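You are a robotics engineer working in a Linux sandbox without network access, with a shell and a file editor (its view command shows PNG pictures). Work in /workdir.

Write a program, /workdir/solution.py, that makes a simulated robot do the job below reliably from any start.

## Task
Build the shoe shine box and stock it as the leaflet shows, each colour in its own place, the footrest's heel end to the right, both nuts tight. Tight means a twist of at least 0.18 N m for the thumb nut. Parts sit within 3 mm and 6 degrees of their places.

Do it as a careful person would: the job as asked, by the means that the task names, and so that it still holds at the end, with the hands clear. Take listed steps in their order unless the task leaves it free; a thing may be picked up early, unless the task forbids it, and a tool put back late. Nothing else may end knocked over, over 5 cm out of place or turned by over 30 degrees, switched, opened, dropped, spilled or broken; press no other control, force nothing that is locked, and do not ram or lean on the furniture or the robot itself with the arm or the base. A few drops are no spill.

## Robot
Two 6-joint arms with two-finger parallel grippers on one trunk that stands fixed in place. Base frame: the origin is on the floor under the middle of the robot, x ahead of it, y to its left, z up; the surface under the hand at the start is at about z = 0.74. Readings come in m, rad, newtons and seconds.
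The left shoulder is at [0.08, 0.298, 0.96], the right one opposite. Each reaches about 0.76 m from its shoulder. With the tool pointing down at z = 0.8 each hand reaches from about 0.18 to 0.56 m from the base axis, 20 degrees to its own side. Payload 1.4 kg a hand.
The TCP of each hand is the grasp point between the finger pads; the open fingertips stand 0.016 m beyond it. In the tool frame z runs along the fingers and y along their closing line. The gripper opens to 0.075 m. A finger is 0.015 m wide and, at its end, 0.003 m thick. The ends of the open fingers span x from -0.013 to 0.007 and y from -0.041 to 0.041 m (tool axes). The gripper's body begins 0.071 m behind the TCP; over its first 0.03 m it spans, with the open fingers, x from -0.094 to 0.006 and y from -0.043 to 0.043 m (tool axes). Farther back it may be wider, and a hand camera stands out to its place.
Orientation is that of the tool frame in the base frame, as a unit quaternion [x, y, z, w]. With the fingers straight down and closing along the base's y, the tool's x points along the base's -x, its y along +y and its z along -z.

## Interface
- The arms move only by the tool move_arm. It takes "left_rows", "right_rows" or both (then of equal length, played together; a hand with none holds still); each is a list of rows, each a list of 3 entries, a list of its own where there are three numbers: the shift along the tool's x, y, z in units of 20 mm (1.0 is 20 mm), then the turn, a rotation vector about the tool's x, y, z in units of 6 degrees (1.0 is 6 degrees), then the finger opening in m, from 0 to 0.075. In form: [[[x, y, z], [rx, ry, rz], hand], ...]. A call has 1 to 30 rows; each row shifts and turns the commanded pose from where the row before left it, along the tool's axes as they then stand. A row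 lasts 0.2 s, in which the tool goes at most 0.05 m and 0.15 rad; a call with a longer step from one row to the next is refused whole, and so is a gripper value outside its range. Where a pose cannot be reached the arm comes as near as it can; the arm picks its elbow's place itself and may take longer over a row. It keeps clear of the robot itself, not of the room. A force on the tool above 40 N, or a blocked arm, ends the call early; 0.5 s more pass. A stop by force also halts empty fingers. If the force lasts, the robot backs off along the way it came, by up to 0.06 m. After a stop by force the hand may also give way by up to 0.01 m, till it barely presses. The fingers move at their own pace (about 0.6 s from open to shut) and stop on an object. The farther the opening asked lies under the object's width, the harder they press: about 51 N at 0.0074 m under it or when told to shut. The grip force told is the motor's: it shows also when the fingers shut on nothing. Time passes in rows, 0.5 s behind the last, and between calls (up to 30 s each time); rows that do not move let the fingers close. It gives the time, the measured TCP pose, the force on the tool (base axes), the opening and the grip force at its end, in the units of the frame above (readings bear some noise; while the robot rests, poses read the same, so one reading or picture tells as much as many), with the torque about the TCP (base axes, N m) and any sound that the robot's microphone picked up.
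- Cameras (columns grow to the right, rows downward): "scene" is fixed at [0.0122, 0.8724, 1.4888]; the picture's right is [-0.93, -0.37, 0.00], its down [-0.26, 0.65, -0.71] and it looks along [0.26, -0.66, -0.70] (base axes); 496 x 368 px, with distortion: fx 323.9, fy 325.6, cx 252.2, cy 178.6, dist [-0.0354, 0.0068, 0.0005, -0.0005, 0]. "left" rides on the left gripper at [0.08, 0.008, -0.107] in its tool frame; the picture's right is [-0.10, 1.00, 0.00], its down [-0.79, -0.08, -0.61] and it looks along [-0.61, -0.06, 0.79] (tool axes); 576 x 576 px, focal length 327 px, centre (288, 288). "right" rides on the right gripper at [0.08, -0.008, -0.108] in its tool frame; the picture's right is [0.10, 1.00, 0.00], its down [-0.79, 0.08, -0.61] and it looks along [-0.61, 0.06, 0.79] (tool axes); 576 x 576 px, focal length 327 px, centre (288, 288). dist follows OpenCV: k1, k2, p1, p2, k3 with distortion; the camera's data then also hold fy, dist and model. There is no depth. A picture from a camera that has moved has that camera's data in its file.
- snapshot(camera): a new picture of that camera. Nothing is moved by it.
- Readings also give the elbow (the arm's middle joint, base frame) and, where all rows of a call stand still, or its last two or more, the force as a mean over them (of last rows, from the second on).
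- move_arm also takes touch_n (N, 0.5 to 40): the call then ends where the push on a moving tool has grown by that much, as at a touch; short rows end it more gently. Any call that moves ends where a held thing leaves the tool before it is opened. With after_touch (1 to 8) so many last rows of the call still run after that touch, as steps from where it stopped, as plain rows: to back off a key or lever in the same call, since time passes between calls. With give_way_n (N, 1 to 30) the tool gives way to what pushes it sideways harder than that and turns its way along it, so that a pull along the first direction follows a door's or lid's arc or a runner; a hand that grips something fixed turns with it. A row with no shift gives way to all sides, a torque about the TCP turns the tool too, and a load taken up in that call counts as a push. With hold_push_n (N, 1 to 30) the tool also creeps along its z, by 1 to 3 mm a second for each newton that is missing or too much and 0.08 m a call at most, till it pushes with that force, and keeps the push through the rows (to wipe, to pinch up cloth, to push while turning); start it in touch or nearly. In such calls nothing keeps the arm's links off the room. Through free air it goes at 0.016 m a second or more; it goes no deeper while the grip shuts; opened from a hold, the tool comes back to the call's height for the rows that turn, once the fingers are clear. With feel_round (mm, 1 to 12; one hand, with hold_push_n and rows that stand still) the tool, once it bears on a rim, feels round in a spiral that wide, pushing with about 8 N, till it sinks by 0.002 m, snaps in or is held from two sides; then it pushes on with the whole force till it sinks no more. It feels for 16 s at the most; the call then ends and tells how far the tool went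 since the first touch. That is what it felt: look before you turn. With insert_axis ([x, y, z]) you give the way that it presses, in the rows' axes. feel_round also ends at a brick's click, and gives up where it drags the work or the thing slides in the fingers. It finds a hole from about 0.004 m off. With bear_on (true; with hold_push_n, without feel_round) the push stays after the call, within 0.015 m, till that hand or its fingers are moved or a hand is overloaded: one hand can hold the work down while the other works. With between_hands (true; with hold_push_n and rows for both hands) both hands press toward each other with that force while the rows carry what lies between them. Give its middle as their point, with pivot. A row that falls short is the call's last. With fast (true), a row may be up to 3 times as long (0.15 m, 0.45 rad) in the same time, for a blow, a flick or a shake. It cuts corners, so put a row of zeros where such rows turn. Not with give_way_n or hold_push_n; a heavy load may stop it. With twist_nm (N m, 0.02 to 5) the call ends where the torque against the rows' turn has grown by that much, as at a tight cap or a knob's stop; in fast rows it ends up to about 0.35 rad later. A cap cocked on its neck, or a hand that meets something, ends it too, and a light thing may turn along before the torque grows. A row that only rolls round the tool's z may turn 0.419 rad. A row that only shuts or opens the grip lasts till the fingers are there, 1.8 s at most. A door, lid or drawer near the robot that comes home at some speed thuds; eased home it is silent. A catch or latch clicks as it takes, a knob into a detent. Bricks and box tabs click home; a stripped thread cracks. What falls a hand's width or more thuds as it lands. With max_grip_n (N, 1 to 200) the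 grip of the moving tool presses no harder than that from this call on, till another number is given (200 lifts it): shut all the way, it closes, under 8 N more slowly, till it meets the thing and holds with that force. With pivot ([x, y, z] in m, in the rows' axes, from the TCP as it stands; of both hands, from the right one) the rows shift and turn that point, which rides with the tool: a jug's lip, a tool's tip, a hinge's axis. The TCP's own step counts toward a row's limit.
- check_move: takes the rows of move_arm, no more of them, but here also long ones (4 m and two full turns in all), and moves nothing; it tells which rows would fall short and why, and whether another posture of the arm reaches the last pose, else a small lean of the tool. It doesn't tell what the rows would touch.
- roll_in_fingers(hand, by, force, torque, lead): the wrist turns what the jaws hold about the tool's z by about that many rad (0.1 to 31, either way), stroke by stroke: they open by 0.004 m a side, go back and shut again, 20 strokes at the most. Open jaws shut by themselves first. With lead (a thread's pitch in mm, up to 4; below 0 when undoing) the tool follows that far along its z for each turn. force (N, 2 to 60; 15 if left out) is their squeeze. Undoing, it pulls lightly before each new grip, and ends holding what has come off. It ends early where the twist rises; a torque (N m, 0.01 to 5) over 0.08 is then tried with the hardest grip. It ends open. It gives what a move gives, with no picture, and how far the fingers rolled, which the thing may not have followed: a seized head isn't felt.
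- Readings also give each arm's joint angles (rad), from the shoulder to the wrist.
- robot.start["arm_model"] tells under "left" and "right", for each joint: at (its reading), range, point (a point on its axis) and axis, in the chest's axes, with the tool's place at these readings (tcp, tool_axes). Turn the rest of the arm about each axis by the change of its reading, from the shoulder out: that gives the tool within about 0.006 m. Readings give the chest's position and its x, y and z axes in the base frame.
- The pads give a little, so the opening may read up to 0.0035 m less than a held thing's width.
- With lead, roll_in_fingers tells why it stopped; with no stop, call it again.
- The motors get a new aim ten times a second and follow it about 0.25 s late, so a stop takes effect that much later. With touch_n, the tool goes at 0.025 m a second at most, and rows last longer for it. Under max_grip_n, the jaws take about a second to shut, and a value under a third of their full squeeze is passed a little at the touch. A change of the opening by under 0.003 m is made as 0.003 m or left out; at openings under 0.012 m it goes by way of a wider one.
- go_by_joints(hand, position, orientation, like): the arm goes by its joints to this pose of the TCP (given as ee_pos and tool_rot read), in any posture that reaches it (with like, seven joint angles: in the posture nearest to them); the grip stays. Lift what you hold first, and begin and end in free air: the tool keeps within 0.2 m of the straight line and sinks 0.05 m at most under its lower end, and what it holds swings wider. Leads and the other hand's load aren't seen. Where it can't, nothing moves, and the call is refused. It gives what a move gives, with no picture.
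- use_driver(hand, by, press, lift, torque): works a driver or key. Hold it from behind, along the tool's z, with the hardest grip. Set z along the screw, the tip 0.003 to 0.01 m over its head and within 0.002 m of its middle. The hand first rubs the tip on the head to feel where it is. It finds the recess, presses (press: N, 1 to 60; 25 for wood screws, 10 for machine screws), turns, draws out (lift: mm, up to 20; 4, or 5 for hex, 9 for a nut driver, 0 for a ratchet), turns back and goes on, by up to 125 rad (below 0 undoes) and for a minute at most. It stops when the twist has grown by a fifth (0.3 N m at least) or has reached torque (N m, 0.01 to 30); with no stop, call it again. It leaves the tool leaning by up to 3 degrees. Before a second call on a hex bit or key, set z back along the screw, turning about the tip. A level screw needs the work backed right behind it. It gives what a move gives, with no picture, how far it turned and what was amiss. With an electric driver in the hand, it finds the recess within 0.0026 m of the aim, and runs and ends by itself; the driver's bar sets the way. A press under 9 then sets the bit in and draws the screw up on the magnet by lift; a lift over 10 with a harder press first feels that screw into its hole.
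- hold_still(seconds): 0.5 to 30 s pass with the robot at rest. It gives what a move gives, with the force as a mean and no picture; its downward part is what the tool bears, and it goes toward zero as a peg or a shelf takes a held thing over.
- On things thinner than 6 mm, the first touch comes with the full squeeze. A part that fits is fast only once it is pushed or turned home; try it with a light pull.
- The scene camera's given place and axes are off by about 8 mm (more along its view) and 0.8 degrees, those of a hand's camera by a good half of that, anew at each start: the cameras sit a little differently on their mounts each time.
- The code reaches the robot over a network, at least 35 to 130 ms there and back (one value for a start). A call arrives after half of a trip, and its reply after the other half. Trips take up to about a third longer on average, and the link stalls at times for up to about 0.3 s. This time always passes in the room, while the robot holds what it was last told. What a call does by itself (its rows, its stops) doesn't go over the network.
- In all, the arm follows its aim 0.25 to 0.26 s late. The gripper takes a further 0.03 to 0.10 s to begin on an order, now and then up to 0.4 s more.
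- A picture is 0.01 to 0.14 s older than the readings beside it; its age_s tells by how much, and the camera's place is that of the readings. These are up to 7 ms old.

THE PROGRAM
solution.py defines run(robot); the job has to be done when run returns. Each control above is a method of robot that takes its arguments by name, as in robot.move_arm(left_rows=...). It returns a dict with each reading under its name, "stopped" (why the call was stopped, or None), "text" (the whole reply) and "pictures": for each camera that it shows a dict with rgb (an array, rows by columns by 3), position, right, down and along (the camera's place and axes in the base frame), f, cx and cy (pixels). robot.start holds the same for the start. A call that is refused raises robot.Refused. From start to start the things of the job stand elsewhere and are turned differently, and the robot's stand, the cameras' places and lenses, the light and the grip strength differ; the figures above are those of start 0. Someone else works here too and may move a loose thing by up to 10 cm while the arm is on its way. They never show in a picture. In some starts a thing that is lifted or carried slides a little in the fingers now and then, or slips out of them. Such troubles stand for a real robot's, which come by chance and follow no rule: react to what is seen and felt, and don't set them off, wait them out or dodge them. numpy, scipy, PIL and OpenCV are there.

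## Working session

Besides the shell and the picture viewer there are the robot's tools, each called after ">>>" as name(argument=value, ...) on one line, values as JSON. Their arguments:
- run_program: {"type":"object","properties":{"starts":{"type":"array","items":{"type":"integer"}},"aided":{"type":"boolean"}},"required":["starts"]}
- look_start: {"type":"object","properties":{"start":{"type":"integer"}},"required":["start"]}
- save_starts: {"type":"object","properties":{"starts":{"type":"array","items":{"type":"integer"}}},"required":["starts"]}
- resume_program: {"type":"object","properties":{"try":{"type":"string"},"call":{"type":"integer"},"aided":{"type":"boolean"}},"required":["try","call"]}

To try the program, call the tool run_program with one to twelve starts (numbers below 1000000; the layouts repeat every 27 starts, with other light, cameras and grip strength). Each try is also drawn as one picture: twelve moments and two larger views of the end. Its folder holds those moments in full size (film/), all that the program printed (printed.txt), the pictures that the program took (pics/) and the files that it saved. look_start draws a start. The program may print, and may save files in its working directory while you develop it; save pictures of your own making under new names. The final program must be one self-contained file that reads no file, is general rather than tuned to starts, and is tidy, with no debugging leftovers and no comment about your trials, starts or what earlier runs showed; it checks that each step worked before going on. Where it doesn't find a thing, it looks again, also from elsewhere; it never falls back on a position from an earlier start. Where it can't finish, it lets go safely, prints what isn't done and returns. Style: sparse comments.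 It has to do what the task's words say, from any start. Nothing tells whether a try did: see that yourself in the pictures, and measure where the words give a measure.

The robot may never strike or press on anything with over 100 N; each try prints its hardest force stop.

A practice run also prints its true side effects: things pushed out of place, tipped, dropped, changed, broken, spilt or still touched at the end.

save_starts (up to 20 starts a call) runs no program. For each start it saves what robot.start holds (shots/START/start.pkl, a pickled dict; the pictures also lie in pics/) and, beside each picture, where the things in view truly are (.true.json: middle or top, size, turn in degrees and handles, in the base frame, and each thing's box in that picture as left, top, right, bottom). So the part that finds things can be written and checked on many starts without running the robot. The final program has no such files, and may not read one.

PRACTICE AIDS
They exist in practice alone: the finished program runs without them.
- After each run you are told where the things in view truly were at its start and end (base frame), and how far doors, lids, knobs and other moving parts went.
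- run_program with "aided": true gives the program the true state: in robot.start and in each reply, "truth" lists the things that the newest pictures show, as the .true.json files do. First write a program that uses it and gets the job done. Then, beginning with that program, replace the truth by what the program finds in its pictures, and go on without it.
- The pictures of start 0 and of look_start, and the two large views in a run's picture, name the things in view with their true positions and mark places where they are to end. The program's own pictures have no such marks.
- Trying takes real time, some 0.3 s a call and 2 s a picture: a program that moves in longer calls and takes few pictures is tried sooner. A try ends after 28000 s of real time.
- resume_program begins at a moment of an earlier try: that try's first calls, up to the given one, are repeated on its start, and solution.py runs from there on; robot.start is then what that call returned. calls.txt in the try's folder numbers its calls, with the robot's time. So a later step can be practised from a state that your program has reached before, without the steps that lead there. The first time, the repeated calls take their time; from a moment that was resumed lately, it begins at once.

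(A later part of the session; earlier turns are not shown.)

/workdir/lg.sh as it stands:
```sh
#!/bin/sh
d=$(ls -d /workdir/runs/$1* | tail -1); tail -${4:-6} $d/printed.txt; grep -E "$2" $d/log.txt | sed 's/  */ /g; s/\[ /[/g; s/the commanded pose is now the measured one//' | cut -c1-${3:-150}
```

```bash
cd /workdir; ./lg.sh 020_start18 "PLAN|TROUBLE|FAIL|REFIT|RESULT|INSPECT|TIGHT|said" 170 1 | head -120
```

```text
failed ['the upright could not be done'] 2897s
[52] PLAN long divider 2.1 left [0. 0. 23.] 0.0 (0, 0) False False
[72] RESULT long divider [0.9 0.2 18.8 -2.5 -58.1 -0.3]
[72] PLAN long divider 2.1 left [0. 0. 23.] 0.0 (0, 0) False False
[89] said move_arm the left tool went since the first touch: [-0.0009, -0.0001, -0.011] | stopped in row 3 (left hand): it sank and bears again, or is held from two sides
[109] RESULT long divider [1.9 0.8 19.6 3.4 -43.1 2.5]
[109] PLAN long divider 2.1 left [0. 0. 23.] 0.0 (0, 0) False False
[131] said move_arm the left tool went since the first touch: [-0.0016, 0.0022, -0.0083] | stopped in row 3 (left hand): it sank and bears again, or is held from two side
[139] RESULT long divider [0.9 0.4 19.5 4.6 -41.6 -0.9]
[139] PLAN long divider 2.1 left [0. 0. 23.] 0.0 (0, 0) False False
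[162] said move_arm the left tool went since the first touch: [-0.0025, 0.0013, -0.008] | stopped in row 3 (left hand): it sank and bears again, or is held from two sides
[181] RESULT long divider [2.3 0.7 19.6 -0.6 -42.9 2.5]
[181] PLAN long divider 2.1 left [0. 0. 23.] 0.0 (0, 0) False False
[223] RESULT long divider [-0.5 0.4 19.9 10.8 -50.5 -1.9]
[223] PLAN long divider 2.1 left [0. 0. 23.] 0.0 (0, 0) False False
[238] said move_arm the left tool went since the first touch: [-0.0003, 0.0007, -0.0083] | stopped in row 3 (left hand): it sank and bears again, or is held from two side
[246] RESULT long divider [2. 1. 19.7 6.8 -43.9 2. ]
[246] PLAN long divider 2.1 left [0. 0. 23.] 0.0 (0, 0) False False
[263] said move_arm the left tool went since the first touch: [-0.0016, 0.0009, -0.0089] | stopped in row 3 (left hand): it sank and bears again, or is held from two side
[281] RESULT long divider [1. 0.5 20. 8.5 -30.8 -0.2]
[281] PLAN long divider 2.1 left [0. 0. 23.] 0.0 (0, 0) False False
[297] said move_arm the left tool went since the first touch: [-0.0018, 0.0005, -0.0101] | stopped in row 3 (left hand): it sank and bears again, or is held from two side
[305] RESULT long divider [3.6 1.2 20.1 6.2 -59.7 -5.6]
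[305] PLAN long divider 2.1 right [0. 0. 23.] 0.0 (0, 0) False False
[326] said move_arm the right tool went since the first touch: [0.0008, 0.0006, -0.0135] | stopped in row 3 (right hand): it sank and bears again, or is held from two sid
[344] RESULT long divider [-4.5 1. 16.7 -6.6 78.3 0.7]
[344] PLAN long divider 2.1 right [0. 0. 23.] 0.0 (0, 0) False False
[361] said move_arm the right tool went since the first touch: [0.0005, -0.0003, -0.0293] | stopped in row 3 (right hand): it sank and bears again, or is held from two si
[367] RESULT long divider [0.1 -0.4 -0. -6.8 -13.3 1.6]
[367] PLAN short divider 1.7 left [28. -0. 31.] 0.0 (5, 0) False False
[376] said move_arm left hand out of reach, approached as far as the arm can: row 6 (row 6: joint 4 at its end (1 is at the shoulder); short by 0.021 m and 0.07 rad)
[378] said move_arm left hand out of reach, approached as far as the arm can: row 1 (row 1: joint 4 at its end (1 is at the shoulder); short by 0.043 m and 0.052 rad)
[381] said move_arm left hand out of reach, approached as far as the arm can: row 1 (row 1: joint 4 at its end (1 is at the shoulder); short by 0.021 m and 0.017 rad)
[382] said move_arm left hand out of reach, approached as far as the arm can: row 4 (row 4: joint 4 at its end (1 is at the shoulder); short by 0.004 m and 0.017 rad)
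[383] said move_arm left hand out of reach, approached as far as the arm can: row 1 (row 1: joint 4 at its end (1 is at the shoulder); short by 0.041 m and 0.052 rad)
[385] said move_arm left hand out of reach, approached as far as the arm can: row 1 (row 1: joint 4 at its end (1 is at the shoulder); short by 0.04 m and 0.052 rad)
[387] said move_arm left hand out of reach, approached as far as the arm can: row 1 (row 1: joint 4 at its end (1 is at the shoulder); short by 0.046 m and 0.052 rad)
[388] said move_arm left hand out of reach, approached as far as the arm can: row 3 (row 3: joint 4 at its end (1 is at the shoulder); short by 0.006 m and 0.017 rad)
[389] said move_arm left hand out of reach, approached as far as the arm can: row 1 (row 1: joint 4 at its end (1 is at the shoulder); short by 0.039 m and 0.052 rad)
[390] said move_arm left hand out of reach, approached as far as the arm can: row 4 (row 4: joint 4 at its end (1 is at the shoulder); short by 0.004 m and 0.017 rad)
[391] said move_arm left hand out of reach, approached as far as the arm can: row 1 (row 1: joint 4 at its end (1 is at the shoulder); short by 0.04 m and 0.052 rad)
[392] said move_arm left hand out of reach, approached as far as the arm can: row 4 (row 4: joint 4 at its end (1 is at the shoulder); short by 0.004 m and 0.017 rad)
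[393] said move_arm left hand out of reach, approached as far as the arm can: row 1 (row 1: joint 4 at its end (1 is at the shoulder); short by 0.044 m and 0.052 rad)
[394] said move_arm left hand out of reach, approached as far as the arm can: row 3 (row 3: joint 4 at its end (1 is at the shoulder); short by 0.007 m and 0.017 rad)
[395] said move_arm left hand out of reach, approached as far as the arm can: row 1 (row 1: joint 4 at its end (1 is at the shoulder); short by 0.04 m and 0.052 rad)
[396] said move_arm left hand out of reach, approached as far as the arm can: row 4 (row 4: joint 4 at its end (1 is at the shoulder); short by 0.004 m and 0.017 rad)
[397] said move_arm left hand out of reach, approached as far as the arm can: row 1 (row 1: joint 4 at its end (1 is at the shoulder); short by 0.04 m and 0.052 rad)
[398] said move_arm left hand out of reach, approached as far as the arm can: row 4 (row 4: joint 4 at its end (1 is at the shoulder); short by 0.004 m and 0.017 rad)
[399] said move_arm left hand out of reach, approached as far as the arm can: row 1 (row 1: joint 4 at its end (1 is at the shoulder); short by 0.04 m and 0.052 rad)
[400] said move_arm left hand out of reach, approached as far as the arm can: row 4 (row 4: joint 4 at its end (1 is at the shoulder); short by 0.004 m and 0.017 rad)
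[401] said move_arm left hand out of reach, approached as far as the arm can: row 1 (row 1: joint 4 at its end (1 is at the shoulder); short by 0.041 m and 0.052 rad)
[405] said move_arm left hand out of reach, approached as far as the arm can: row 1 (row 1: joint 4 at its end (1 is at the shoulder); short by 0.006 m and 0.0 rad)
[408] said move_arm left hand out of reach, approached as far as the arm can: row 2 (row 2: joint 4 at its end (1 is at the shoulder); short by 0.047 m and 0.07 rad)
[410] said move_arm left hand out of reach, approached as far as the arm can: row 1 (row 1: joint 4 at its end (1 is at the shoulder); short by 0.042 m and 0.052 rad)
[411] said move_arm left hand out of reach, approached as far as the arm can: row 2 (row 2: joint 4 at its end (1 is at the shoulder); short by 0.007 m and 0.017 rad)
[412] said move_arm left hand out of reach, approached as far as the arm can: row 1 (row 1: joint 4 at its end (1 is at the shoulder); short by 0.042 m and 0.052 rad)
[413] said move_arm left hand out of reach, approached as far as the arm can: row 2 (row 2: joint 4 at its end (1 is at the shoulder); short by 0.007 m and 0.017 rad)
[414] said move_arm left hand out of reach, approached as far as the arm can: row 1 (row 1: joint 4 at its end (1 is at the shoulder); short by 0.043 m and 0.07 rad)
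[415] said move_arm left hand out of reach, approached as far as the arm can: row 2 (row 2: joint 4 at its end (1 is at the shoulder); short by 0.007 m and 0.017 rad)
[416] said move_arm left hand out of reach, approached as far as the arm can: row 1 (row 1: joint 4 at its end (1 is at the shoulder); short by 0.043 m and 0.07 rad)
[417] said move_arm left hand out of reach, approached as far as the arm can: row 3 (row 3: joint 4 at its end (1 is at the shoulder); short by 0.007 m and 0.017 rad)
[418] said move_arm left hand out of reach, approached as far as the arm can: row 1 (row 1: joint 4 at its end (1 is at the shoulder); short by 0.043 m and 0.07 rad)
[419] said move_arm left hand out of reach, approached as far as the arm can: row 3 (row 3: joint 4 at its end (1 is at the shoulder); short by 0.007 m and 0.017 rad)
[420] said move_arm left hand out of reach, approached as far as the arm can: row 1 (row 1: joint 4 at its end (1 is at the shoulder); short by 0.046 m and 0.07 rad)
[421] said move_arm left hand out of reach, approached as far as the arm can: row 3 (row 3: joint 4 at its end (1 is at the shoulder); short by 0.007 m and 0.017 rad)
[422] said move_arm left hand out of reach, approached as far as the arm can: row 1 (row 1: joint 4 at its end (1 is at the shoulder); short by 0.045 m and 0.07 rad)
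[423] said move_arm left hand out of reach, approached as far as the arm can: row 3 (row 3: joint 4 at its end (1 is at the shoulder); short by 0.007 m and 0.017 rad)
[424] said move_arm left hand out of reach, approached as far as the arm can: row 1 (row 1: joint 4 at its end (1 is at the shoulder); short by 0.046 m and 0.07 rad)
[425] said move_arm left hand out of reach, approached as far as the arm can: row 3 (row 3: joint 4 at its end (1 is at the shoulder); short by 0.006 m and 0.017 rad)
[426] said move_arm left hand out of reach, approached as far as the arm can: row 1 (row 1: joint 4 at its end (1 is at the shoulder); short by 0.046 m and 0.07 rad)
[427] said move_arm left hand out of reach, approached as far as the arm can: row 3 (row 3: joint 4 at its end (1 is at the shoulder); short by 0.007 m and 0.017 rad)
[428] said move_arm left hand out of reach, approached as far as the arm can: row 1 (row 1: joint 4 at its end (1 is at the shoulder); short by 0.041 m and 0.052 rad)
[430] said move_arm left hand out of reach, approached as far as the arm can: row 1 (row 1: joint 4 at its end (1 is at the shoulder); short by 0.039 m and 0.052 rad)
[440] TROUBLE short divider the box had moved
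[442] PLAN short divider 2.3 left [26.8 0.4 29.2] 3.5 (0, 0) [320. 140. 740.] False
[444] REFIT short divider q 0.69 -> 0.89 [9.9 -6.2 17.4 -222.5 -390.4 -8.5]
[449] PLAN short divider 2.1 right [15. 0. 24.] 0.0 (0, 0) False False
[460] REFIT short divider q 0.74 -> 0.87 [-6.8 1.3 -17.4 -7.1 45. -0.5]
[462] REFIT short divider q 0.74 -> 0.87 [-2.9 0.6 -4.2 -1.2 18.9 1.2]
[480] RESULT short divider [-4.5 -0.6 8. 12.7 78.3 51.2]
[480] PLAN short divider 2.1 right [15. 0. 24.] 0.0 (0, 0) False False
[488] REFIT short divider q 0.62 -> 0.78 [-3.4 0.3 3.5 2.1 30.4 11. ]
[490] REFIT short divider q 0.65 -> 0.78 [12.7 -0.7 -7.9 -64.6 -317.5 -34.5]
[503] REFIT short divider q 0.59 -> 0.77 [3.4 3.1 -14.9 -22.6 -5. 12.4]
[503] RESULT short divider [-1.7 1.3 -0. 7. -25.3 13.1]
[503] PLAN short divider 1.9 left [14. 0. 30.9] 7.0 (5, 0) False False
[506] TROUBLE short divider the short divider is not where it was
[517] PLAN short divider 1.6 left [30.9 -0. 30.5] 21.0 (-5, 0) False False
[537] RESULT short divider [-0.5 -0.4 -0.1 13.5 -3. -0.1]
[537] PLAN black brush 2.1 right [0. 0. 50.5] 0.0 (0, 0) False False
[561] RESULT black brush [-0.5 -0.3 0. -1.5 -2.5 -2.3]
[561] PLAN brown brush 2.1 right [0. 0. 50.5] 0.0 (0, 0) False False
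[584] RESULT brown brush [1.6 -0.8 -0. -5.2 -11.7 -4. ]
[584] PLAN natural brush 2.1 right [0. 0. 50.5] 0.0 (0, 0) False False
[607] RESULT natural brush [-0.2 0.1 -0. -3.1 4.2 -4.6]
[607] PLAN blue carton 2.0 right [-1. 0. 49.9] 7.0 (0, 0) False False
[634] RESULT blue carton [0.5 -0.3 -0.4 4. -4. 7.2]
[634] PLAN flask 2.0 right [-1.9 0. 49.8] 14.0 (0, 0) False False
[664] RESULT flask [2.4 -1.7 -0.2 3.3 -2.7 -1.7]
[664] PLAN flask 1.8 right [0. 0. 56.] 0.0 (0, 0) False False
[685] RESULT flask [-0.2 0.2 -0.2 0.5 1.3 -2.4]
[685] PLAN green carton 2.0 right [1. -0. 49.9] 7.0 (0, 0) False False
[709] RESULT green carton [2.7 0.1 -0.4 3.3 -4.7 6.6]
[709] PLAN green carton 1.8 right [0. 0. 56.] 0.0 (0, 0) False False
[740] RESULT green carton [-0.5 -0.9 -0.2 -1.8 -6.4 7.4]
[740] PLAN black jar 2.2 right [0. 0. 40.] 0.0 (0, 0) False False
[767] RESULT black jar [-1.2 -1.4 -0.2 -52.6 37.6 0. ]
[767] PLAN brown jar 2.2 right [0. 0. 40.] 0.0 (0, 0) False False
[794] RESULT brown jar [-3.5 -2.4 -1.7 -49.1 46. 0. ]
[794] PLAN oxblood jar 2.2 right [0. 0. 40.] 0.0 (0, 0) False False
[812] RESULT oxblood jar [-1.5 -0.4 -0.1 -2.3 40.3 0. ]
[812] PLAN neutral jar 2.2 right [0. 0. 40.] 0.0 (0, 0) False False
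[834] RESULT neutral jar [0.8 0.4 -0. -4. -35.2 0. ]
[834] PLAN black dauber 2.2 right [0. 0. 70.] 0.0 (0, 0) False False
[852] RESULT black dauber [-0.2 1.3 -1.7 16.9 0.3 -0. ]
[852] PLAN natural dauber 2.2 right [0. 0. 70.] 0.0 (0, 0) False False
[871] RESULT natural dauber [-0.3 -0.3 0.3 4.9 -5.1 0. ]
[881] INSPECT flask 0.74 [0.1 0.1 0.1 -1.5 2.4 -2.8]
[881] INSPECT black brush 0.62 [-1. -0.6 -1.1 -8.3 -8.1 -0.4]
[881] INSPECT brown brush 0.74 [0.4 -0.6 -0.6 10.6 -4.1 -0.4]
```

```bash
cd /workdir; cat src/e_motion.py src/h_job.py
```

```text
# ---------------------------------------------------------------- moving an arm

OPEN = 0.075


def tool_down(x, y, z, yaw=0.0, pitch=0.0):
    return frame((x, y, z), turn(EZ * yaw * DEG) @ turn(-EY * pitch * DEG) @ DOWN)


def between(corners, step=0.03):
    """Joint angles along straight lines through the corners."""
    path = [corners[0][None]]
    for a, b in zip(corners[:-1], corners[1:]):
        n = int(np.abs(b - a).max() / step) + 1
        path.append(a + np.outer(np.arange(1, n + 1) / n, b - a))
    return np.vstack(path)


def paced(path, pace):
    """The path cut into rows that start and end gently."""
    T = chain(path)[0]
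    steps = np.maximum(np.linalg.norm(np.diff(T[:, :3, 3], axis=0), axis=1),
                       np.linalg.norm(np.diff(T[:, :3, :3], axis=0), axis=(1, 2)) / 4.5)
    way = np.r_[0, np.cumsum(steps + 1e-9)]
    for n in itertools.count(1):
        k = np.arange(n)
        speeds = np.minimum(1, np.minimum(0.4 * (k + 1), 0.3 * (n - k)))
        if speeds.sum() * pace >= way[-1]:
            at = np.r_[0, np.cumsum(speeds)] / speeds.sum() * way[-1]
            return np.column_stack([np.interp(at, way, joint) for joint in path.T])


class Arm(Linkage):
    """Follows paths of true joint angles, aiming ahead of each joint by what its friction takes."""

    def __init__(self, name, world):
        super().__init__(name, world.robot.start)
        self.world, self.aim, self.opening, self.white = world, self.q, OPEN, None
        self.drag, self.bias = MM * np.array([5.3, 13.5, 8, 6, 6.7, 6.6]), np.zeros(6)
        self.hand, self.held = Thing('hand', make_hand(75)), None
        self.hand.parent, self.hand.local = self, np.eye(4)

    def solve(self, T):
        return solve_chain(inv(self.stand) @ T)

    def tool_at(self, angles):
        return self.stand @ chain(angles)[0]

    def bodies(self, angles=None):
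        T, points, axes = chain(self.angles if angles is None else angles)
        T, points, across = self.stand @ T, apply(self.stand, points), self.stand[:3, :3] @ axes[1]
        found = [(make_hand(round(self.gap / MM)), T), (make_stalk(), T)]
        for a, b in zip(points[1:4], points[2:5]):
            z = unit(b - a)
            found.append((make_link(round(norm(b - a) / MM), 42), frame(a, np.c_[cross(across, z), across, z])))
        return found

    def anchor(self):
        """Make the commanded pose the one that is read, which also ends any push."""
        T = self.foot @ chain(np.clip(self.q, LIMIT[0] + 0.01, LIMIT[1] - 0.01))[0]
        self.aim = solve_chain(inv(self.foot) @ T)[0]
        self.world.call('go_by_joints', hand=self.name, position=T[:3, 3].tolist(),
                        orientation=Rotation.from_matrix(T[:3, :3]).as_quat().tolist())

    def send(self, aims, **options):
        """Play one row for each aim; tells why the arm was stopped, if it was."""
        poses = chain(np.vstack([self.aim, aims]))[0]
        steps = [inv(a) @ b for a, b in zip(poses[:-1], poses[1:])]
        rows = []
        for D in steps:
            shift, w = D[:3, 3], turn_of(D[:3, :3])
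            n = int(max(norm(shift) / 0.049, norm(w) / 0.148)) + 1
            rows += [[(turn(-w * k / n) @ shift / n / 0.02).tolist(), (w / n / (6 * DEG)).tolist(), self.opening] for k in range(n)]
        for i in range(0, len(rows), 30):
            stopped = self.world.call('move_arm', **{self.name + '_rows': rows[i:i + 30]}, **options)['stopped']
            if stopped:
                self.anchor()
                return stopped
        self.aim = np.array(aims[-1])

    def glide(self, path, pace=0.034, learn=True, **options):
        path = paced(between(np.vstack([self.angles, path])), pace)
        runs, run, last = [], np.zeros(6), path[0]
        for angles in path[1:]:
            step = (angles - last) * (np.abs(angles - last) > 0.4 * MM)
            run, last = step + run * (step * run >= 0), last + step
            runs.append(run)
        ways, far = np.sign(runs), np.abs(run) > 0.012
        reads = path[1:] - self.bent(path[1:], np.where(ways, ways, self.slack))
        aims = reads + ways * self.drag * np.interp(np.abs(runs), (0, 0.006, 0.06), (0.55, 0.95, 1.15))
        stopped = self.send(np.vstack([aims, aims[-1], aims[-1], reads[-1]]) + self.bias, **options)
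        if not stopped:
            self.slack = np.where(far, ways[-1], self.slack)
            miss = learn * far * np.clip(reads[-1] - self.q, -0.008, 0.008)
            self.bias += 0.18 * miss
            self.drag += 0.06 * miss * ways[-1]
        return stopped

    def line(self, *poses):
        """Joint angles along straight lines of the tool from where it is through these poses."""
        way = [self.pose]
        for T in poses:
            start, d = way[-1], offset(T, way[-1])
            n = int(max(norm(d[:3]) / 0.005, norm(d[3:]) / 0.03)) + 1
            way += [nudged(start, d * k / n) for k in range(1, n + 1)]
        return np.clip(self.solve(np.array(way[1:]))[0], *LIMIT)

    def grip(self, opening, **options):
        self.opening = float(np.clip(opening, 0, OPEN))
        self.send([self.aim], **options)


# ---------------------------------------------------------------- handling

def patch(pose, x0, x1, y0, y1, step=0.05):
    return apply(pose, np.array([(x, y, 0.03) for x in np.arange(x0, x1 + 0.001, step) for y in np.arange(y0, y1 + 0.001, step)]))


class Handler(Planner):
    def go(self, arm, path, pace, **options):
        stopped = arm.glide(path, pace, **options)
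        if stopped:
            raise Trouble(f'the {arm.name} arm was stopped: {stopped}')

    def travel(self, arm, angles, wary=()):
        self.go(arm, self.route(arm, angles, wary), 0.034)

    def slide(self, arm, *poses, pace=0.02, **options):
        self.go(arm, arm.line(*poses), pace, **options)

    def rise(self, arm, height):
        self.slide(arm, arm.tool_at(self.lifted(arm, arm.angles, height)), pace=0.025)

    def park(self, arm):
        home = arm.solve(tool_down(0.25, 0.44 * arm.side, 1.02, 20 * arm.side, 8))[0]
        if np.abs(home - arm.angles).max() > 0.1:
            self.travel(arm, home)

    def overlook(self, arm, points, views, count, near=0.33):
        self.park(self.other(arm))
        for _ in range(count):
            self.travel(arm, self.lookout(arm, points, views, near))
            views.append(self.picture(arm))
            for thing in [self.box] + self.trays if self.surveyed else ():
                self.track(views[-1], thing)

    def survey(self):
        views = []
        for arm in self.arms:
            arm.anchor()
            self.belief.reset(arm.hand.span, spread(0.2, 0.2, 0.05, 0.05))
        for _ in range(3):
            for arm in self.arms:
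                own = [v for v in views if v.arm is arm]
                self.overlook(arm, patch(flat(0, 0.1 * arm.side, TABLE), 0.3, 0.65, -0.3, 0.3), own, 4, 0.5)
                arm.white = table_colour(own)
                views += own[-4:]
            if self.find_box(views) and self.find_fixtures(views):
                break
        else:
            raise Trouble('the box and the trays were not found')
        for arm, tray in zip(self.arms[::-1], self.trays[::-1]):
            self.overlook(arm, patch(tray.pose, -0.2, 0.3, -0.15, 0.15), views, 4)
        self.revisit(views, lambda v: [self.box] + self.trays)
        for _ in range(3):
            self.find_parts(views)
            for arm in self.arms if any(p.local is None for p in self.parts) else ():
                self.overlook(arm, patch(self.aisle, -0.15, 0.35, *sorted((0, 0.6 * arm.side))), views, 3)
        self.surveyed = True
        return views

    def find_parts(self, views):
        missing = [p for p in self.parts if p.local is None]
        for part in missing * 2:
            if part.local is None:
                self.find(part, views, (self.aisle, -0.19, 0.42, -0.65, 0.65))
        for kind in {'brush', 'jar'} & {p.kind for p in missing}:
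            self.tell_colours(kind, views)

    def lose(self, part):
        part.last, part.seat = apply(part.pose, part.shape.middle), None
        if part.holder:
            part.holder.held = None
        part.parent = part.local = None

    def seek(self, part):
        """Look for a part around where it last was, farther and farther out."""
        around, views = self.aisle[:3, 3] if part.last is None else part.last, []
        arms = sorted(self.arms, key=lambda arm: norm(around - arm.stand[:3, 3]))
        for reach, count in ((0.05, 1), (0.09, 2), (0.2, 2), (0.3, 2)):
            for arm in arms[:count]:
                self.overlook(arm, patch(flat(*around[:2], TABLE), *(-1.6 * reach, 1.6 * reach) * 2, 0.4 * reach), views, 4 - count // 2, 0.24)
            found = self.find(part, views, (frame(around), *(-0.07 - 2 * reach, 0.07 + 2 * reach) * 2), around, reach)
            save(f'seek{CALLS[0]}', (self, views, part))
            if found:
                return
        raise Lost(f'the {part.name} was not found')

    def seek_box(self):
        views = []
        for arm in self.arms * 2:
            self.overlook(arm, patch(self.box.pose, -0.2, 0.2, -0.15, 0.15), views, 2, 0.4)
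            if self.track(views[-1], self.box, 0.65, spread(4, 0, 0, 2)) or (self.find_box(views) and self.track(views[-1], self.box)):
                return
        raise Lost('the box was not found')

    def grasp(self, arm, part, grasp, width, skew=(0, 0)):
        """Look at the part from just above, go down around it and shut the fingers."""
        self.park(self.other(arm))
        tool, top = skewed(part.pose @ grasp, *skew), apply(part.pose, part.shape.skin)[:, 2].max()
        hover = max(0.04, top - tool[2, 3] + 0.035)
        arm.opening = opening_for(width, PICK_GAP, skew)
        zone = make_zone(round(100 + part.shape.reach / MM), round((top - TABLE) / MM - 10)), flat(*part.pose[:2, 3], TABLE)
        self.travel(arm, self.lifted(arm, arm.solve(tool)[0], hover), [zone])
        view = self.picture(arm)
        for thing in self.trays + [self.box] * (part is not self.box):
            self.track(view, thing)
        if not self.track(view, part, 0.5, part.doubt(6, 1, 1 if part.upright else 4, 5)):
            self.seek_box() if part is self.box else self.lose(part)
            raise Trouble(f'the {part.name} is not where it was')
        tool = skewed(part.pose @ grasp, *skew)
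        shallow = apply(tool, TIP * EZ)[2] - self.ground(tool[:2, 3]) < 0.002 and part.kind != 'nut'
        self.slide(arm, raised(tool, 0.6 * hover), raised(tool, -0.002 * shallow))
        miss = offset(arm.pose, tool)
        log('at grasp', part.name, miss * 1e3)
        if 0.003 < norm(miss[:3]) < 0.008 or (part.kind == 'nut' and norm(miss[:3]) > 0.002):
            self.slide(arm, raised(tool, 0.006), tool, pace=0.008)
            log('again', offset(arm.pose, tool) * 1e3)
        if norm(offset(arm.pose, tool)[:3]) < 0.008:
            arm.grip(0, max_grip_n=part.squeeze)
        log('gripped', arm.gap * 1e3, arm.squeeze, offset(arm.pose, tool) * 1e3)
        if arm.opening or not -min(0.005, width / 2) < arm.gap - width < 0.005:
            arm.anchor()
            arm.grip(opening_for(width, PICK_GAP, skew))
            self.rise(arm, hover)
            self.seek_box() if part is self.box else self.lose(part)
            raise Trouble(f'the {part.name} was missed')

    def move_box(self):
        """Slide the box to where both arms reach it."""
        goal, (grasps, widths, _) = self.box_berth(), self.box.usual
        d = offset(goal, self.box.pose)
        log('box off', d * 1e3)
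        if norm(d[:3]) < 0.012 and abs(d[5]) < 4 * DEG:
            return True
        path, free = self.box_path(goal, self.floor_plan(self.box))
        arm, k, count = self.box_grip(path)
        log('path', len(path), free * 1e3, arm.name, k // 14, k % 14, count)
        self.grasp(arm, self.box, grasps[k], widths[k])
        if norm(offset(path[0], self.box.pose)[:3]) < 0.015:
            hold = inv(self.box.pose) @ arm.pose
            stopped = arm.glide(arm.solve(path[1:count] @ hold)[0], 0.016, learn=False)
            aim = end = path[count - 1] @ hold
            for _ in range(3):
                d = offset(end, arm.pose) * (1, 1, 0, 0, 0, 1)
                log('dragged', offset(end, arm.pose) * 1e3, arm.force)
                if stopped or norm(d[:3]) > 0.04 or (norm(d[:3]) < 0.004 and abs(d[5]) < 1.5 * DEG):
                    break
                aim = nudged(aim, d)
                stopped = arm.glide(arm.line(aim), 0.016, learn=False)
            arm.anchor()
            pose = arm.pose @ inv(hold)
            self.put(self.box, flat(*pose[:2, 3], TABLE, yaw_of(pose)), spread(6, 0, 0, 3))
        arm.grip(widths[k] + PICK_GAP)
        self.rise(arm, 0.07)
        if not self.track(self.picture(arm), self.box, slack=spread(15, 0, 0, 8)):
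            self.seek_box()

    def take_hold(self, arm, part, grasp, scale):
        slip = offset(inv(arm.pose) @ part.pose @ grasp, np.eye(4)) * (1, 0, 1, 0, 1, 0)
        self.put(part, arm.pose @ nudged(np.eye(4), slip) @ inv(grasp), np.zeros((6, 6)), arm)
        arm.held, part.seat = part, None
        self.loosen_in_hand(part, scale)

    def pick(self, part, leg):
        self.grasp(leg.arm, part, leg.grasp, leg.width, leg.skew)
        self.take_hold(leg.arm, part, leg.grasp, 2 if any(leg.skew) or not part.upright else 1)
        self.rise(leg.arm, 0.04)
        self.follow(self.picture(leg.arm))
        log('in hand', offset(part.local @ leg.grasp, np.eye(4)) * 1e3)

    def loosen_in_hand(self, part, scale):
        M = moved_to(part.local[:3, 3], PAD * EZ)
        self.belief.widen(part.span, M @ np.diag([1.2 * MM, 0.3 * MM, 1.2 * MM, 0.4 * DEG, 1.5 * DEG, 0.5 * DEG]) ** 2 @ M.T * scale ** 2)

    def follow(self, view):
        """Fit the held part, which may have slid or swung in the fingers."""
        arm, part = view.arm, view.arm.held
        if arm.gap < 0.002:
            raise Trouble(f'the {part.name} slipped out')
        pads, across = apply(arm.pose, PAD * EZ), arm.pose[:3, 1]
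        down = across * across[2] - EZ
        starts = [frame(pads + down * sink, turn(across * swing * DEG)) @ frame(-pads) @ part.pose
                  for sink in (0, 0.009, 0.018, 0.027) for swing in (-24, -12, 0, 12, 24)]
        M = moved_to(part.pose[:3, 3], pads) @ np.kron(np.eye(2), arm.pose[:3, :3])
        self.refit(view, part, starts, M @ np.diag([3.5 * MM, 0.4 * MM, 3.5 * MM, 1 * DEG, 4 * DEG, 1 * DEG]) ** 2 @ M.T)
        if self.track(view, part, 0.4) is False:
            raise Trouble(f'the {part.name} has shifted in the fingers')

    def observe(self, arm, mates=()):
        view = self.picture(arm)
        seen = self.track(view, self.box, 0.45, spread(2, 0, 0, 1))
        for thing in self.trays + list(mates):
            self.track(view, thing)
        self.follow(view)
        return seen

    def release(self, part, base, landing):
        """Let go, rise and see that the part stayed, or that it sank to the landing."""
        arm, drop = part.holder, landing[2, 3] - part.pose[2, 3]
        arm.anchor()
        down = abs(drop) < 0.0045
        self.put(part, raised(part.pose, drop * down), part.doubt(1.5, 0.6 if down else 1.5, 1.5, 1.5), base)
        arm.held, bodies, width = None, self.obstacles(arm, part), arm.gap
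        gaps = [g for g in (0.02, 0.014, 0.01) if self.clearance(arm, arm.angles[None], bodies, min(width + g, OPEN))[0] > 0.0012]
        arm.grip(width + (gaps + [FREE_GAP])[0])
        self.rise(arm, max(0.035, apply(part.pose, part.shape.skin)[:, 2].max() - arm.pose[2, 3] + 0.03))
        view = self.picture(arm)
        for thing in [self.box] + self.trays:
            self.track(view, thing)
        self.refit(view, part, [landing], part.doubt(1, 1, 1, 1))
        if self.track(view, part, 0.5, part.doubt(3, 3, 2, 3)) is False:
            self.lose(part)

    def put_down(self, part, spot):
        arm = part.holder
        self.travel(arm, self.lifted(arm, arm.solve(raised(spot, 0.005) @ inv(part.local))[0], 0.028))
        try:
            self.observe(arm)
        except Trouble:
            if arm.gap < 0.002:
                raise
        self.slide(arm, raised(spot, 0.008) @ inv(part.local), raised(spot, -0.003) @ inv(part.local), pace=0.008)
        self.release(part, None, spot)

    def hand_over(self, part, leg):
        giver, (_, taker, grasp, width) = leg.arm, leg.taker[:4]
        self.travel(giver, giver.solve(leg.spot @ leg.grasp)[0])
        self.follow(self.picture(giver))
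        taker.opening = opening_for(width, PICK_GAP, (0, 0))
        self.travel(taker, taker.solve(part.pose @ grasp @ frame(-0.04 * EZ))[0])
        if self.track(self.picture(taker), part, 0.45, part.doubt(3, 3, 2, 2)) is False or giver.gap < 0.002:
            raise Trouble(f'the {part.name} is not where it should be held')
        self.slide(taker, part.pose @ grasp @ frame(-0.025 * EZ), part.pose @ grasp, pace=0.012)
        log('taking', offset(taker.pose, part.pose @ grasp) * 1e3)
        taker.grip(0, max_grip_n=part.squeeze)
        log('taken', taker.gap * 1e3, giver.gap * 1e3)
        if not -min(0.005, width / 2) < taker.gap - width < 0.005:
            taker.grip(opening_for(width, PICK_GAP, (0, 0)))
            self.slide(taker, taker.pose @ frame(-0.04 * EZ))
            raise Trouble(f'the {part.name} was missed')
        self.take_hold(taker, part, grasp, 2.5)
        giver.held = None
        giver.grip(giver.gap + 0.008)
        self.slide(giver, giver.pose @ frame(-0.04 * EZ), pace=0.012)
        self.park(giver)
        self.follow(self.picture(taker))

    def regain(self):
        """After trouble: stop pushing, see what is still held and get clear."""
        for arm in self.arms:
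            arm.anchor()
            if arm.held and arm.gap < 0.002:
                self.lose(arm.held)
            if not arm.held and not arm.opening:
                arm.grip(arm.gap + PICK_GAP)
            if self.clearance(arm, arm.angles[None], self.obstacles(arm))[0] < 0.012:
                arm.glide(arm.line(arm.tool_at(self.lifted(arm, arm.angles, 0.045))), 0.015)
```

```bash
cd /workdir; cat src/i_job.py
```

```text
# ---------------------------------------------------------------- the job

# The leaflet's steps as (part, x, y, z, yaw, height of the rim that it passes), in the box's frame; in mm and degrees.
STEPS = ([('long divider', 0, 30, 9, 0, 40)] + [('short divider', x, 30, 9, 90, 40) for x in (44.5, -44.5)]
         + [(f'{colour} brush', x, -0.25, 9, 0, 40) for colour, x in (('black', -89.05), ('brown', 0), ('natural', 89.05))]
         + [(name, x, 60.25, 9, 0, 40) for name, x in (('blue carton', -89.05), ('flask', 0), ('green carton', 89.05))]
         + [(f'{colour} jar', x, -63.1, 22, 0, 40) for colour, x in (('black', -75.1), ('brown', -25), ('oxblood', 25), ('neutral', 75.1))]
         + [('black dauber', -119.15, -63.1, 12, 0, 40), ('natural dauber', 119.15, -63.1, 12, 0, 40)]
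         + [('upright', x, 0, 11, 0, 40) for x in (153.2, -153.2)] + [('footrest', 0, 0, 122, 0, 148.8)]
         + [('nut', x, 0, 141, 0, 148.8) for x in (-153.3, 153.3)])
LOOSE = ('brush', 'carton', 'flask')
BOARD, PITCH, NUT_GAP = 0.134, 0.001, 0.038


class Job(Handler):
    def error(self, part, goal):
        """Where the part is, as a nudge from its goal; both are in the box's frame."""
        pose = inv(self.box.pose) @ part.pose
        d = offset(pose, goal)
        if part.folds == ROUND:
            d[3:] = cross(EZ, pose[:3, 2]) if pose[2, 2] > 0 else EX
        return d

    def sits(self, part, seat):
        for goal in seat @ part.twins[:1 if part.folds == ROUND else 2]:
            d = np.abs(self.error(part, goal))
            if part.kind in LOOSE and norm(d[:2]) < 0.0023 and d[2] < 0.005 and d[3:].max() < 4 * DEG:
                return True
            if part.kind not in LOOSE and norm(d[:2]) < 0.005 and d[2] < (0.01 if part.kind == 'nut' else 0.005) and d[3:].max() < 5 * DEG:
                return True
        return False

    def feel_in(self, arm):
        arm.anchor()
        rows = [[[0, 0, 0], [0, 0, 0], arm.opening]] * 3
        self.call('move_arm', **{arm.name + '_rows': rows}, hold_push_n=5, feel_round=3, insert_axis=(-arm.pose[2, :3]).tolist())
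        arm.anchor()

    def mates(self, part, goal):
        """The fitted parts on which this one is to sit; they have some play."""
        kinds = {'footrest': ['upright'], 'nut': ['footrest', 'upright']}.get(part.kind, [])
        mates = [p for kind in kinds for p in self.parts if p.kind == kind and p.seat is not None and p.seat[0, 3] * goal[0, 3] >= 0]
        for mate in mates:
            self.put(mate, self.box.pose @ mate.seat, spread(0.2, 0.3, 0.55, 0.6) if mate.kind == 'upright' else spread(1.3, 0.3, 0.2, 0.5), self.box)
        return mates

    def alight(self, part, goal, height, tolerance, beyond):
        """Inch the wrist till the part is in line, then lower it past the height by the shoulder alone."""
        arm, scale = part.holder, np.array([1, 1, 0 if part.folds == ROUND else 0.7 * part.shape.hi[:2].max()])
        for left in range(10, -1, -1):
            d, J = self.error(part, goal), np.kron(np.eye(2), self.box.pose[:3, :3].T) @ arm.rates(part.pose[:3, 3])
            above, fall = d[2] - height, J[:, 1] / J[2, 1]
            miss, A = (d - fall * above)[[0, 1, 5]] * scale, (J - np.outer(fall, J[2]))[[0, 1, 5], 3:] * scale[:, None]
            step = -np.linalg.solve(A.T @ A + 1e-4 * np.eye(3), A.T @ miss)
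            step *= np.abs(step) * np.linalg.norm(A, axis=0) > tolerance * (1.5 - 0.07 * left)
            log('  inch', miss * 1e3, above * 1e3, step * 1e3)
            if left and (norm(miss) > 0.005 or not 0.0015 < above < 0.01):
                self.slide(arm, self.box.pose @ raised(goal, height + 0.005) @ inv(part.local), learn=False)
            elif left and step.any():
                self.go(arm, [arm.angles + np.r_[0, 0, 0, np.clip(step, -0.015, 0.015)]], 0.02, learn=False)
            else:
                break
        self.go(arm, [arm.angles - np.eye(6)[1] * max(above + beyond, 0) / J[2, 1]], 0.004, learn=False)

    def put_in(self, part, seat, depth):
        """Lower the held part by depth into its seat in the box, and let go."""
        arm, loose, goal = part.holder, part.kind in LOOSE, seat

        def error():
            return self.error(part, goal)

        def tool(height):
            return self.box.pose @ raised(goal, height) @ inv(part.local)

        def hover():
            return self.lifted(arm, arm.solve(tool(depth + 0.005))[0], 0.024)

        self.travel(arm, hover())
        for _ in range(5):
            mates = self.mates(part, seat)
            if self.observe(arm, mates) is False:
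                self.seek_box()
                raise Trouble('the box had moved')
            if arm.solve(np.array([tool(0), tool(depth)]))[1].min() < 0.01:
                raise Trouble(f'the {part.name} cannot be put in as it is held')
            self.slide(arm, tool(depth + 0.005))
            self.observe(arm, mates)
            if part.kind == 'nut':
                goal = frame(apply(mates[-1].local, STUD) - depth * EZ, seat[:3, :3])
            log('low', error() * 1e3, *[apply(m.local, STUD) * 1e3 for m in mates if m.kind == 'upright'])
            self.alight(part, goal, depth, 0.0012 if loose else 0.00035, 0.007)
            log('tried', error() * 1e3, arm.force)
            if depth - 0.003 < error()[2] < depth + 0.005 and not loose and part.kind != 'nut':
                self.feel_in(arm)
                log('felt', error() * 1e3, arm.force)
            if loose and error()[2] < depth - 0.003:
                self.slide(arm, tool(0.005), pace=0.008, learn=False)
                self.observe(arm)
                if error()[2] < 0.01:
                    self.alight(part, goal, 0, 0.0007, 0.003)
            for sink in (0.004, 0.025):
                if 0.002 + 0.1 * sink < error()[2] < depth - 0.003:
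                    self.slide(arm, tool(-sink), pace=0.008, learn=False)
                    log('down', error() * 1e3, arm.force)
            self.loosen(self.box, spread(0.4, 0, 0, 0.15))
            self.loosen_in_hand(part, 0.4)
            self.observe(arm, mates)
            log('seen', error() * 1e3)
            if error()[2] < (0.004 if loose else max(0.004, depth - 0.012)) and norm(error()[:2]) < 0.004:
                return self.release(part, self.box, self.box.pose @ goal)
            if part.kind == 'nut' and abs(error()[2] - depth) < 0.004:
                self.touch(part, mates[-1], STUD)
                log('touched', error() * 1e3)
            arm.anchor()
            self.slide(arm, raised(arm.pose, max(0.008, depth + 0.005 - error()[2])), arm.tool_at(hover()), pace=0.012, learn=False)
        raise Trouble(f'the {part.name} does not go in')

    def advance(self, part, seat, depth, direct):
        """Bring the part one leg nearer to its seat; tells whether it is there."""
        if part.local is None:
            self.seek(part)
        if not part.holder and self.sits(part, seat):
            self.put(part, part.pose, part.doubt(0.7, 0.7, 0.7, 0.7), self.box)
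            part.seat = seat
            return True
        x, stops = seat[0, 3], []
        if part.kind == 'upright' and x > 0 and part.parent is not self.box:
            stops = [flat(-x, 0, seat[2, 3])]
        if part.kind == 'nut' and part.pose[2, 3] < TABLE + 0.1:
            stops = [flat(u, 0, BOARD + 0.0078) for u in (0, -0.05)]
        leg = self.plan(part, self.box.pose @ seat, [self.box.pose @ stop for stop in stops], direct or not part.holder)
        if leg.arm is None:
            if not part.holder:
                self.lose(part)
            raise Trouble(f'the {part.name} cannot be reached')
        log('PLAN', part.name, leg.merit, leg.arm.name, leg.grasp[:3, 3] * 1e3, math.acos(-leg.grasp[2, 2]) / DEG, leg.skew, leg.spot is not None and leg.spot[:3, 3] * 1e3, leg.taker is not None)
        if not part.holder:
            self.pick(part, leg)
        if leg.taker:
            self.hand_over(part, leg)
        elif leg.spot is None:
            self.put_in(part, seat @ leg.twin, depth)
            log('RESULT', part.name, part.local is not None and self.error(part, seat @ leg.twin) * 1e3)
        elif part.kind == 'upright' and leg.spot[2, 3] > TRAY + 0.003:
            self.put_in(part, stops[0] @ leg.twin, depth)
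        else:
            self.put_down(part, leg.spot @ leg.twin)

    def persist(self, what, action, most=12):
        """Repeat an action till it tells that it is done, getting over troubles on the way."""
        troubles = 0
        for _ in range(most):
            try:
                if action(troubles):
                    return
            except (Trouble, self.robot.Refused) as trouble:
                log('TROUBLE', what, trouble)
                troubles += 1
                self.regain()
        raise Lost(f'the {what} could not be done')

    def install(self, name, x, y, z, yaw, rim):
        seat = flat(x * MM, y * MM, z * MM, yaw * DEG)
        if any(np.array_equal(p.seat, seat) for p in self.parts):
            return
        end = apply(self.box.pose, seat[:3, 3])
        part = min((p for p in self.parts if p.name == name and p.seat is None), key=lambda p: 9 if p.local is None else norm(p.pose[:3, 3] - end))
        self.persist(name, lambda troubles: self.advance(part, seat, (rim - z) * MM, troubles % 3 < 2) and (name != 'nut' or self.tighten(part)))

    def stroke(self, nut):
        """The arm that turns the nut farthest in one go, and the poses of its tool on the way."""
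        best, middle = (0, None, None), np.r_[nut.pose[:2, 3], TABLE + BOARD + 0.012]
        bodies = [(t.shape, t.pose) for t in self.known(nut)] + [(make_trunk(), np.eye(4))]
        for arm, lean in itertools.product(self.arms, range(7)):
            base = frame(middle, turn(unit(cross(middle - arm.stand[:3, 3], EZ)) * lean * DEG))
            tools = np.array([base @ tool_down(0, 0, PAD, -yaw) for yaw in range(0, 720, 10)])
            angles, room = arm.solve(tools)
            fine = (np.minimum(room, arm.solve(raised(tools, 0.009))[1]) > 0.025) & (np.diff(angles[:, 5], prepend=-9) > 0)
            fine &= self.clearance(arm, angles, bodies, 0.026) > 0.0005
            free = self.clearance(arm, angles, bodies, NUT_GAP) > 0.001
            for k in np.flatnonzero(fine[:36] & free[:36]):
                n = np.cumprod(fine[k:k + 19]).sum()
                best = max(best, (n + 3 * free[k + n - 1] + room[k:k + n].min() - 0.3 * lean ** 2, arm, tools[k:k + n]), key=lambda b: b[0])
        if best[0] < 5:
            raise Trouble('the nut cannot be reached')
        return best[1:]

    def nut_height(self, arm, nut):
        """Look at the nut on its stud; tells how far it is above the footrest."""
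        view, mates = self.picture(arm), self.mates(nut, nut.seat)
        if self.track(view, self.box, 0.45, spread(2, 0, 0, 1)) is False:
            self.seek_box()
            raise Trouble('the box had moved')
        self.track(view, mates[0])
        hole = mates[0].pose @ flat(nut.seat[0, 3], 0, 0.012)
        self.put(nut, raised(hole, 0.003), spread(0.7, 4, 0.6, 0), self.box)
        if self.track(view, nut, 0.45) is False:
            self.lose(nut)
            raise Trouble('the nut is not on its stud')
        log('nut at', offset(nut.pose, hole) * 1e3)
        return nut.pose[2, 3] - hole[2, 3]

    def snug(self, arm, nut):
        """Turn on in small steps with a firm grip; tells whether the nut got tight."""
        arm.grip(0, max_grip_n=200)
        axis, start, lead, twists = frame(nut.pose[:3, 3]), arm.pose, arm.q + arm.bias - arm.angles, [0]
        for k in range(1, 14):
            angles, room = arm.solve(axis @ flat(0, 0, 0, -0.045 * k) @ inv(axis) @ start)
            if room < 0.01 or arm.send([angles + lead] * 3):
                break
            twists.append(arm.twist)
            log('snug', offset(arm.pose, start) * 1e3, (arm.aim - arm.q) * 1e3, arm.twist * 1e3, arm.force)
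            if twists[-1] > 0.37 and sum(twists[-2:]) > 0.68:
                return True
        return False

    def tighten(self, nut):
        arm, tools = self.stroke(nut)
        log('stroke', arm.name, len(tools), math.acos(-tools[0][2, 2]) / DEG)
        self.park(self.other(arm))
        arm.opening, before = NUT_GAP, nut.pose[:3, 3]
        self.travel(arm, self.lifted(arm, arm.solve(tools[0])[0], 0.035))
        height = self.nut_height(arm, nut)
        tools = frame((nut.pose[:3, 3] - before) * (1, 1, 0)) @ tools
        self.slide(arm, raised(tools[0], 0.018), tools[0], pace=0.012)
        for k in range(500 // len(tools)):
            arm.grip(0, max_grip_n=20)
            if abs(arm.gap - 0.026) > 0.004:
                raise Trouble('the nut was missed')
            stopped = arm.glide(arm.line(*raised(tools[1:], -0.003)), 0.044, learn=False, twist_nm=0.15)
            reached = min(range(len(tools)), key=lambda i: abs(offset(arm.pose, tools[i])[5]))
            height -= PITCH * reached / 36
            log('turned', k, reached, height * 1e3, arm.gap * 1e3, offset(arm.pose, tools[reached]) * 1e3, arm.twist * 1e3)
            if stopped and height > 0.003 and self.nut_height(arm, nut) > 0.004:
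                # It binds above the footrest: ease it back rather than force the thread.
                arm.glide(arm.line(*tools[reached::-1]), 0.03, learn=False)
            elif stopped and self.snug(arm, nut):
                arm.anchor()
                arm.grip(NUT_GAP)
                self.rise(arm, 0.035)
                log('TIGHT')
                return self.nut_height(arm, nut) < 0.004
            elif stopped:
                arm.anchor()
            arm.grip(NUT_GAP)
            reached = min(range(len(tools)), key=lambda i: abs(offset(arm.pose, tools[i])[5]))
            self.slide(arm, *raised(tools[reached:0:-1], 0.009), tools[0], pace=0.044)
        raise Trouble('the nut does not get tight')

    def inspect(self):
        """Look the box over, and mark what no longer sits in its place."""
        views, seated = [], [p for p in self.parts if p.seat is not None and p.kind in LOOSE + ('jar', 'dauber')]
        for arm in self.arms:
            self.overlook(arm, patch(self.box.pose, *sorted((0.03 * arm.side, -0.14 * arm.side)), -0.08, 0.08, 0.04), views, 2, 0.22)
        for part in seated:
            self.loosen(part, part.doubt(1.5, 0.5, 0.5, 2))
        self.revisit(views, lambda view: [self.box] + seated)
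        for part in seated:
            quality = Match(self.best_views(part, part.pose, views, 3), part.shape, part.pose, part.doubt(0.5, 0.5, 0.5, 0.5), self.screens(part)).quality
            log('INSPECT', part.name, f'{quality:.2f}', min((self.error(part, part.seat @ t) for t in part.twins), key=norm) * 1e3)
            if quality < 0.35:
                self.lose(part)
            elif not self.sits(part, part.seat):
                part.seat = None
        return True
```

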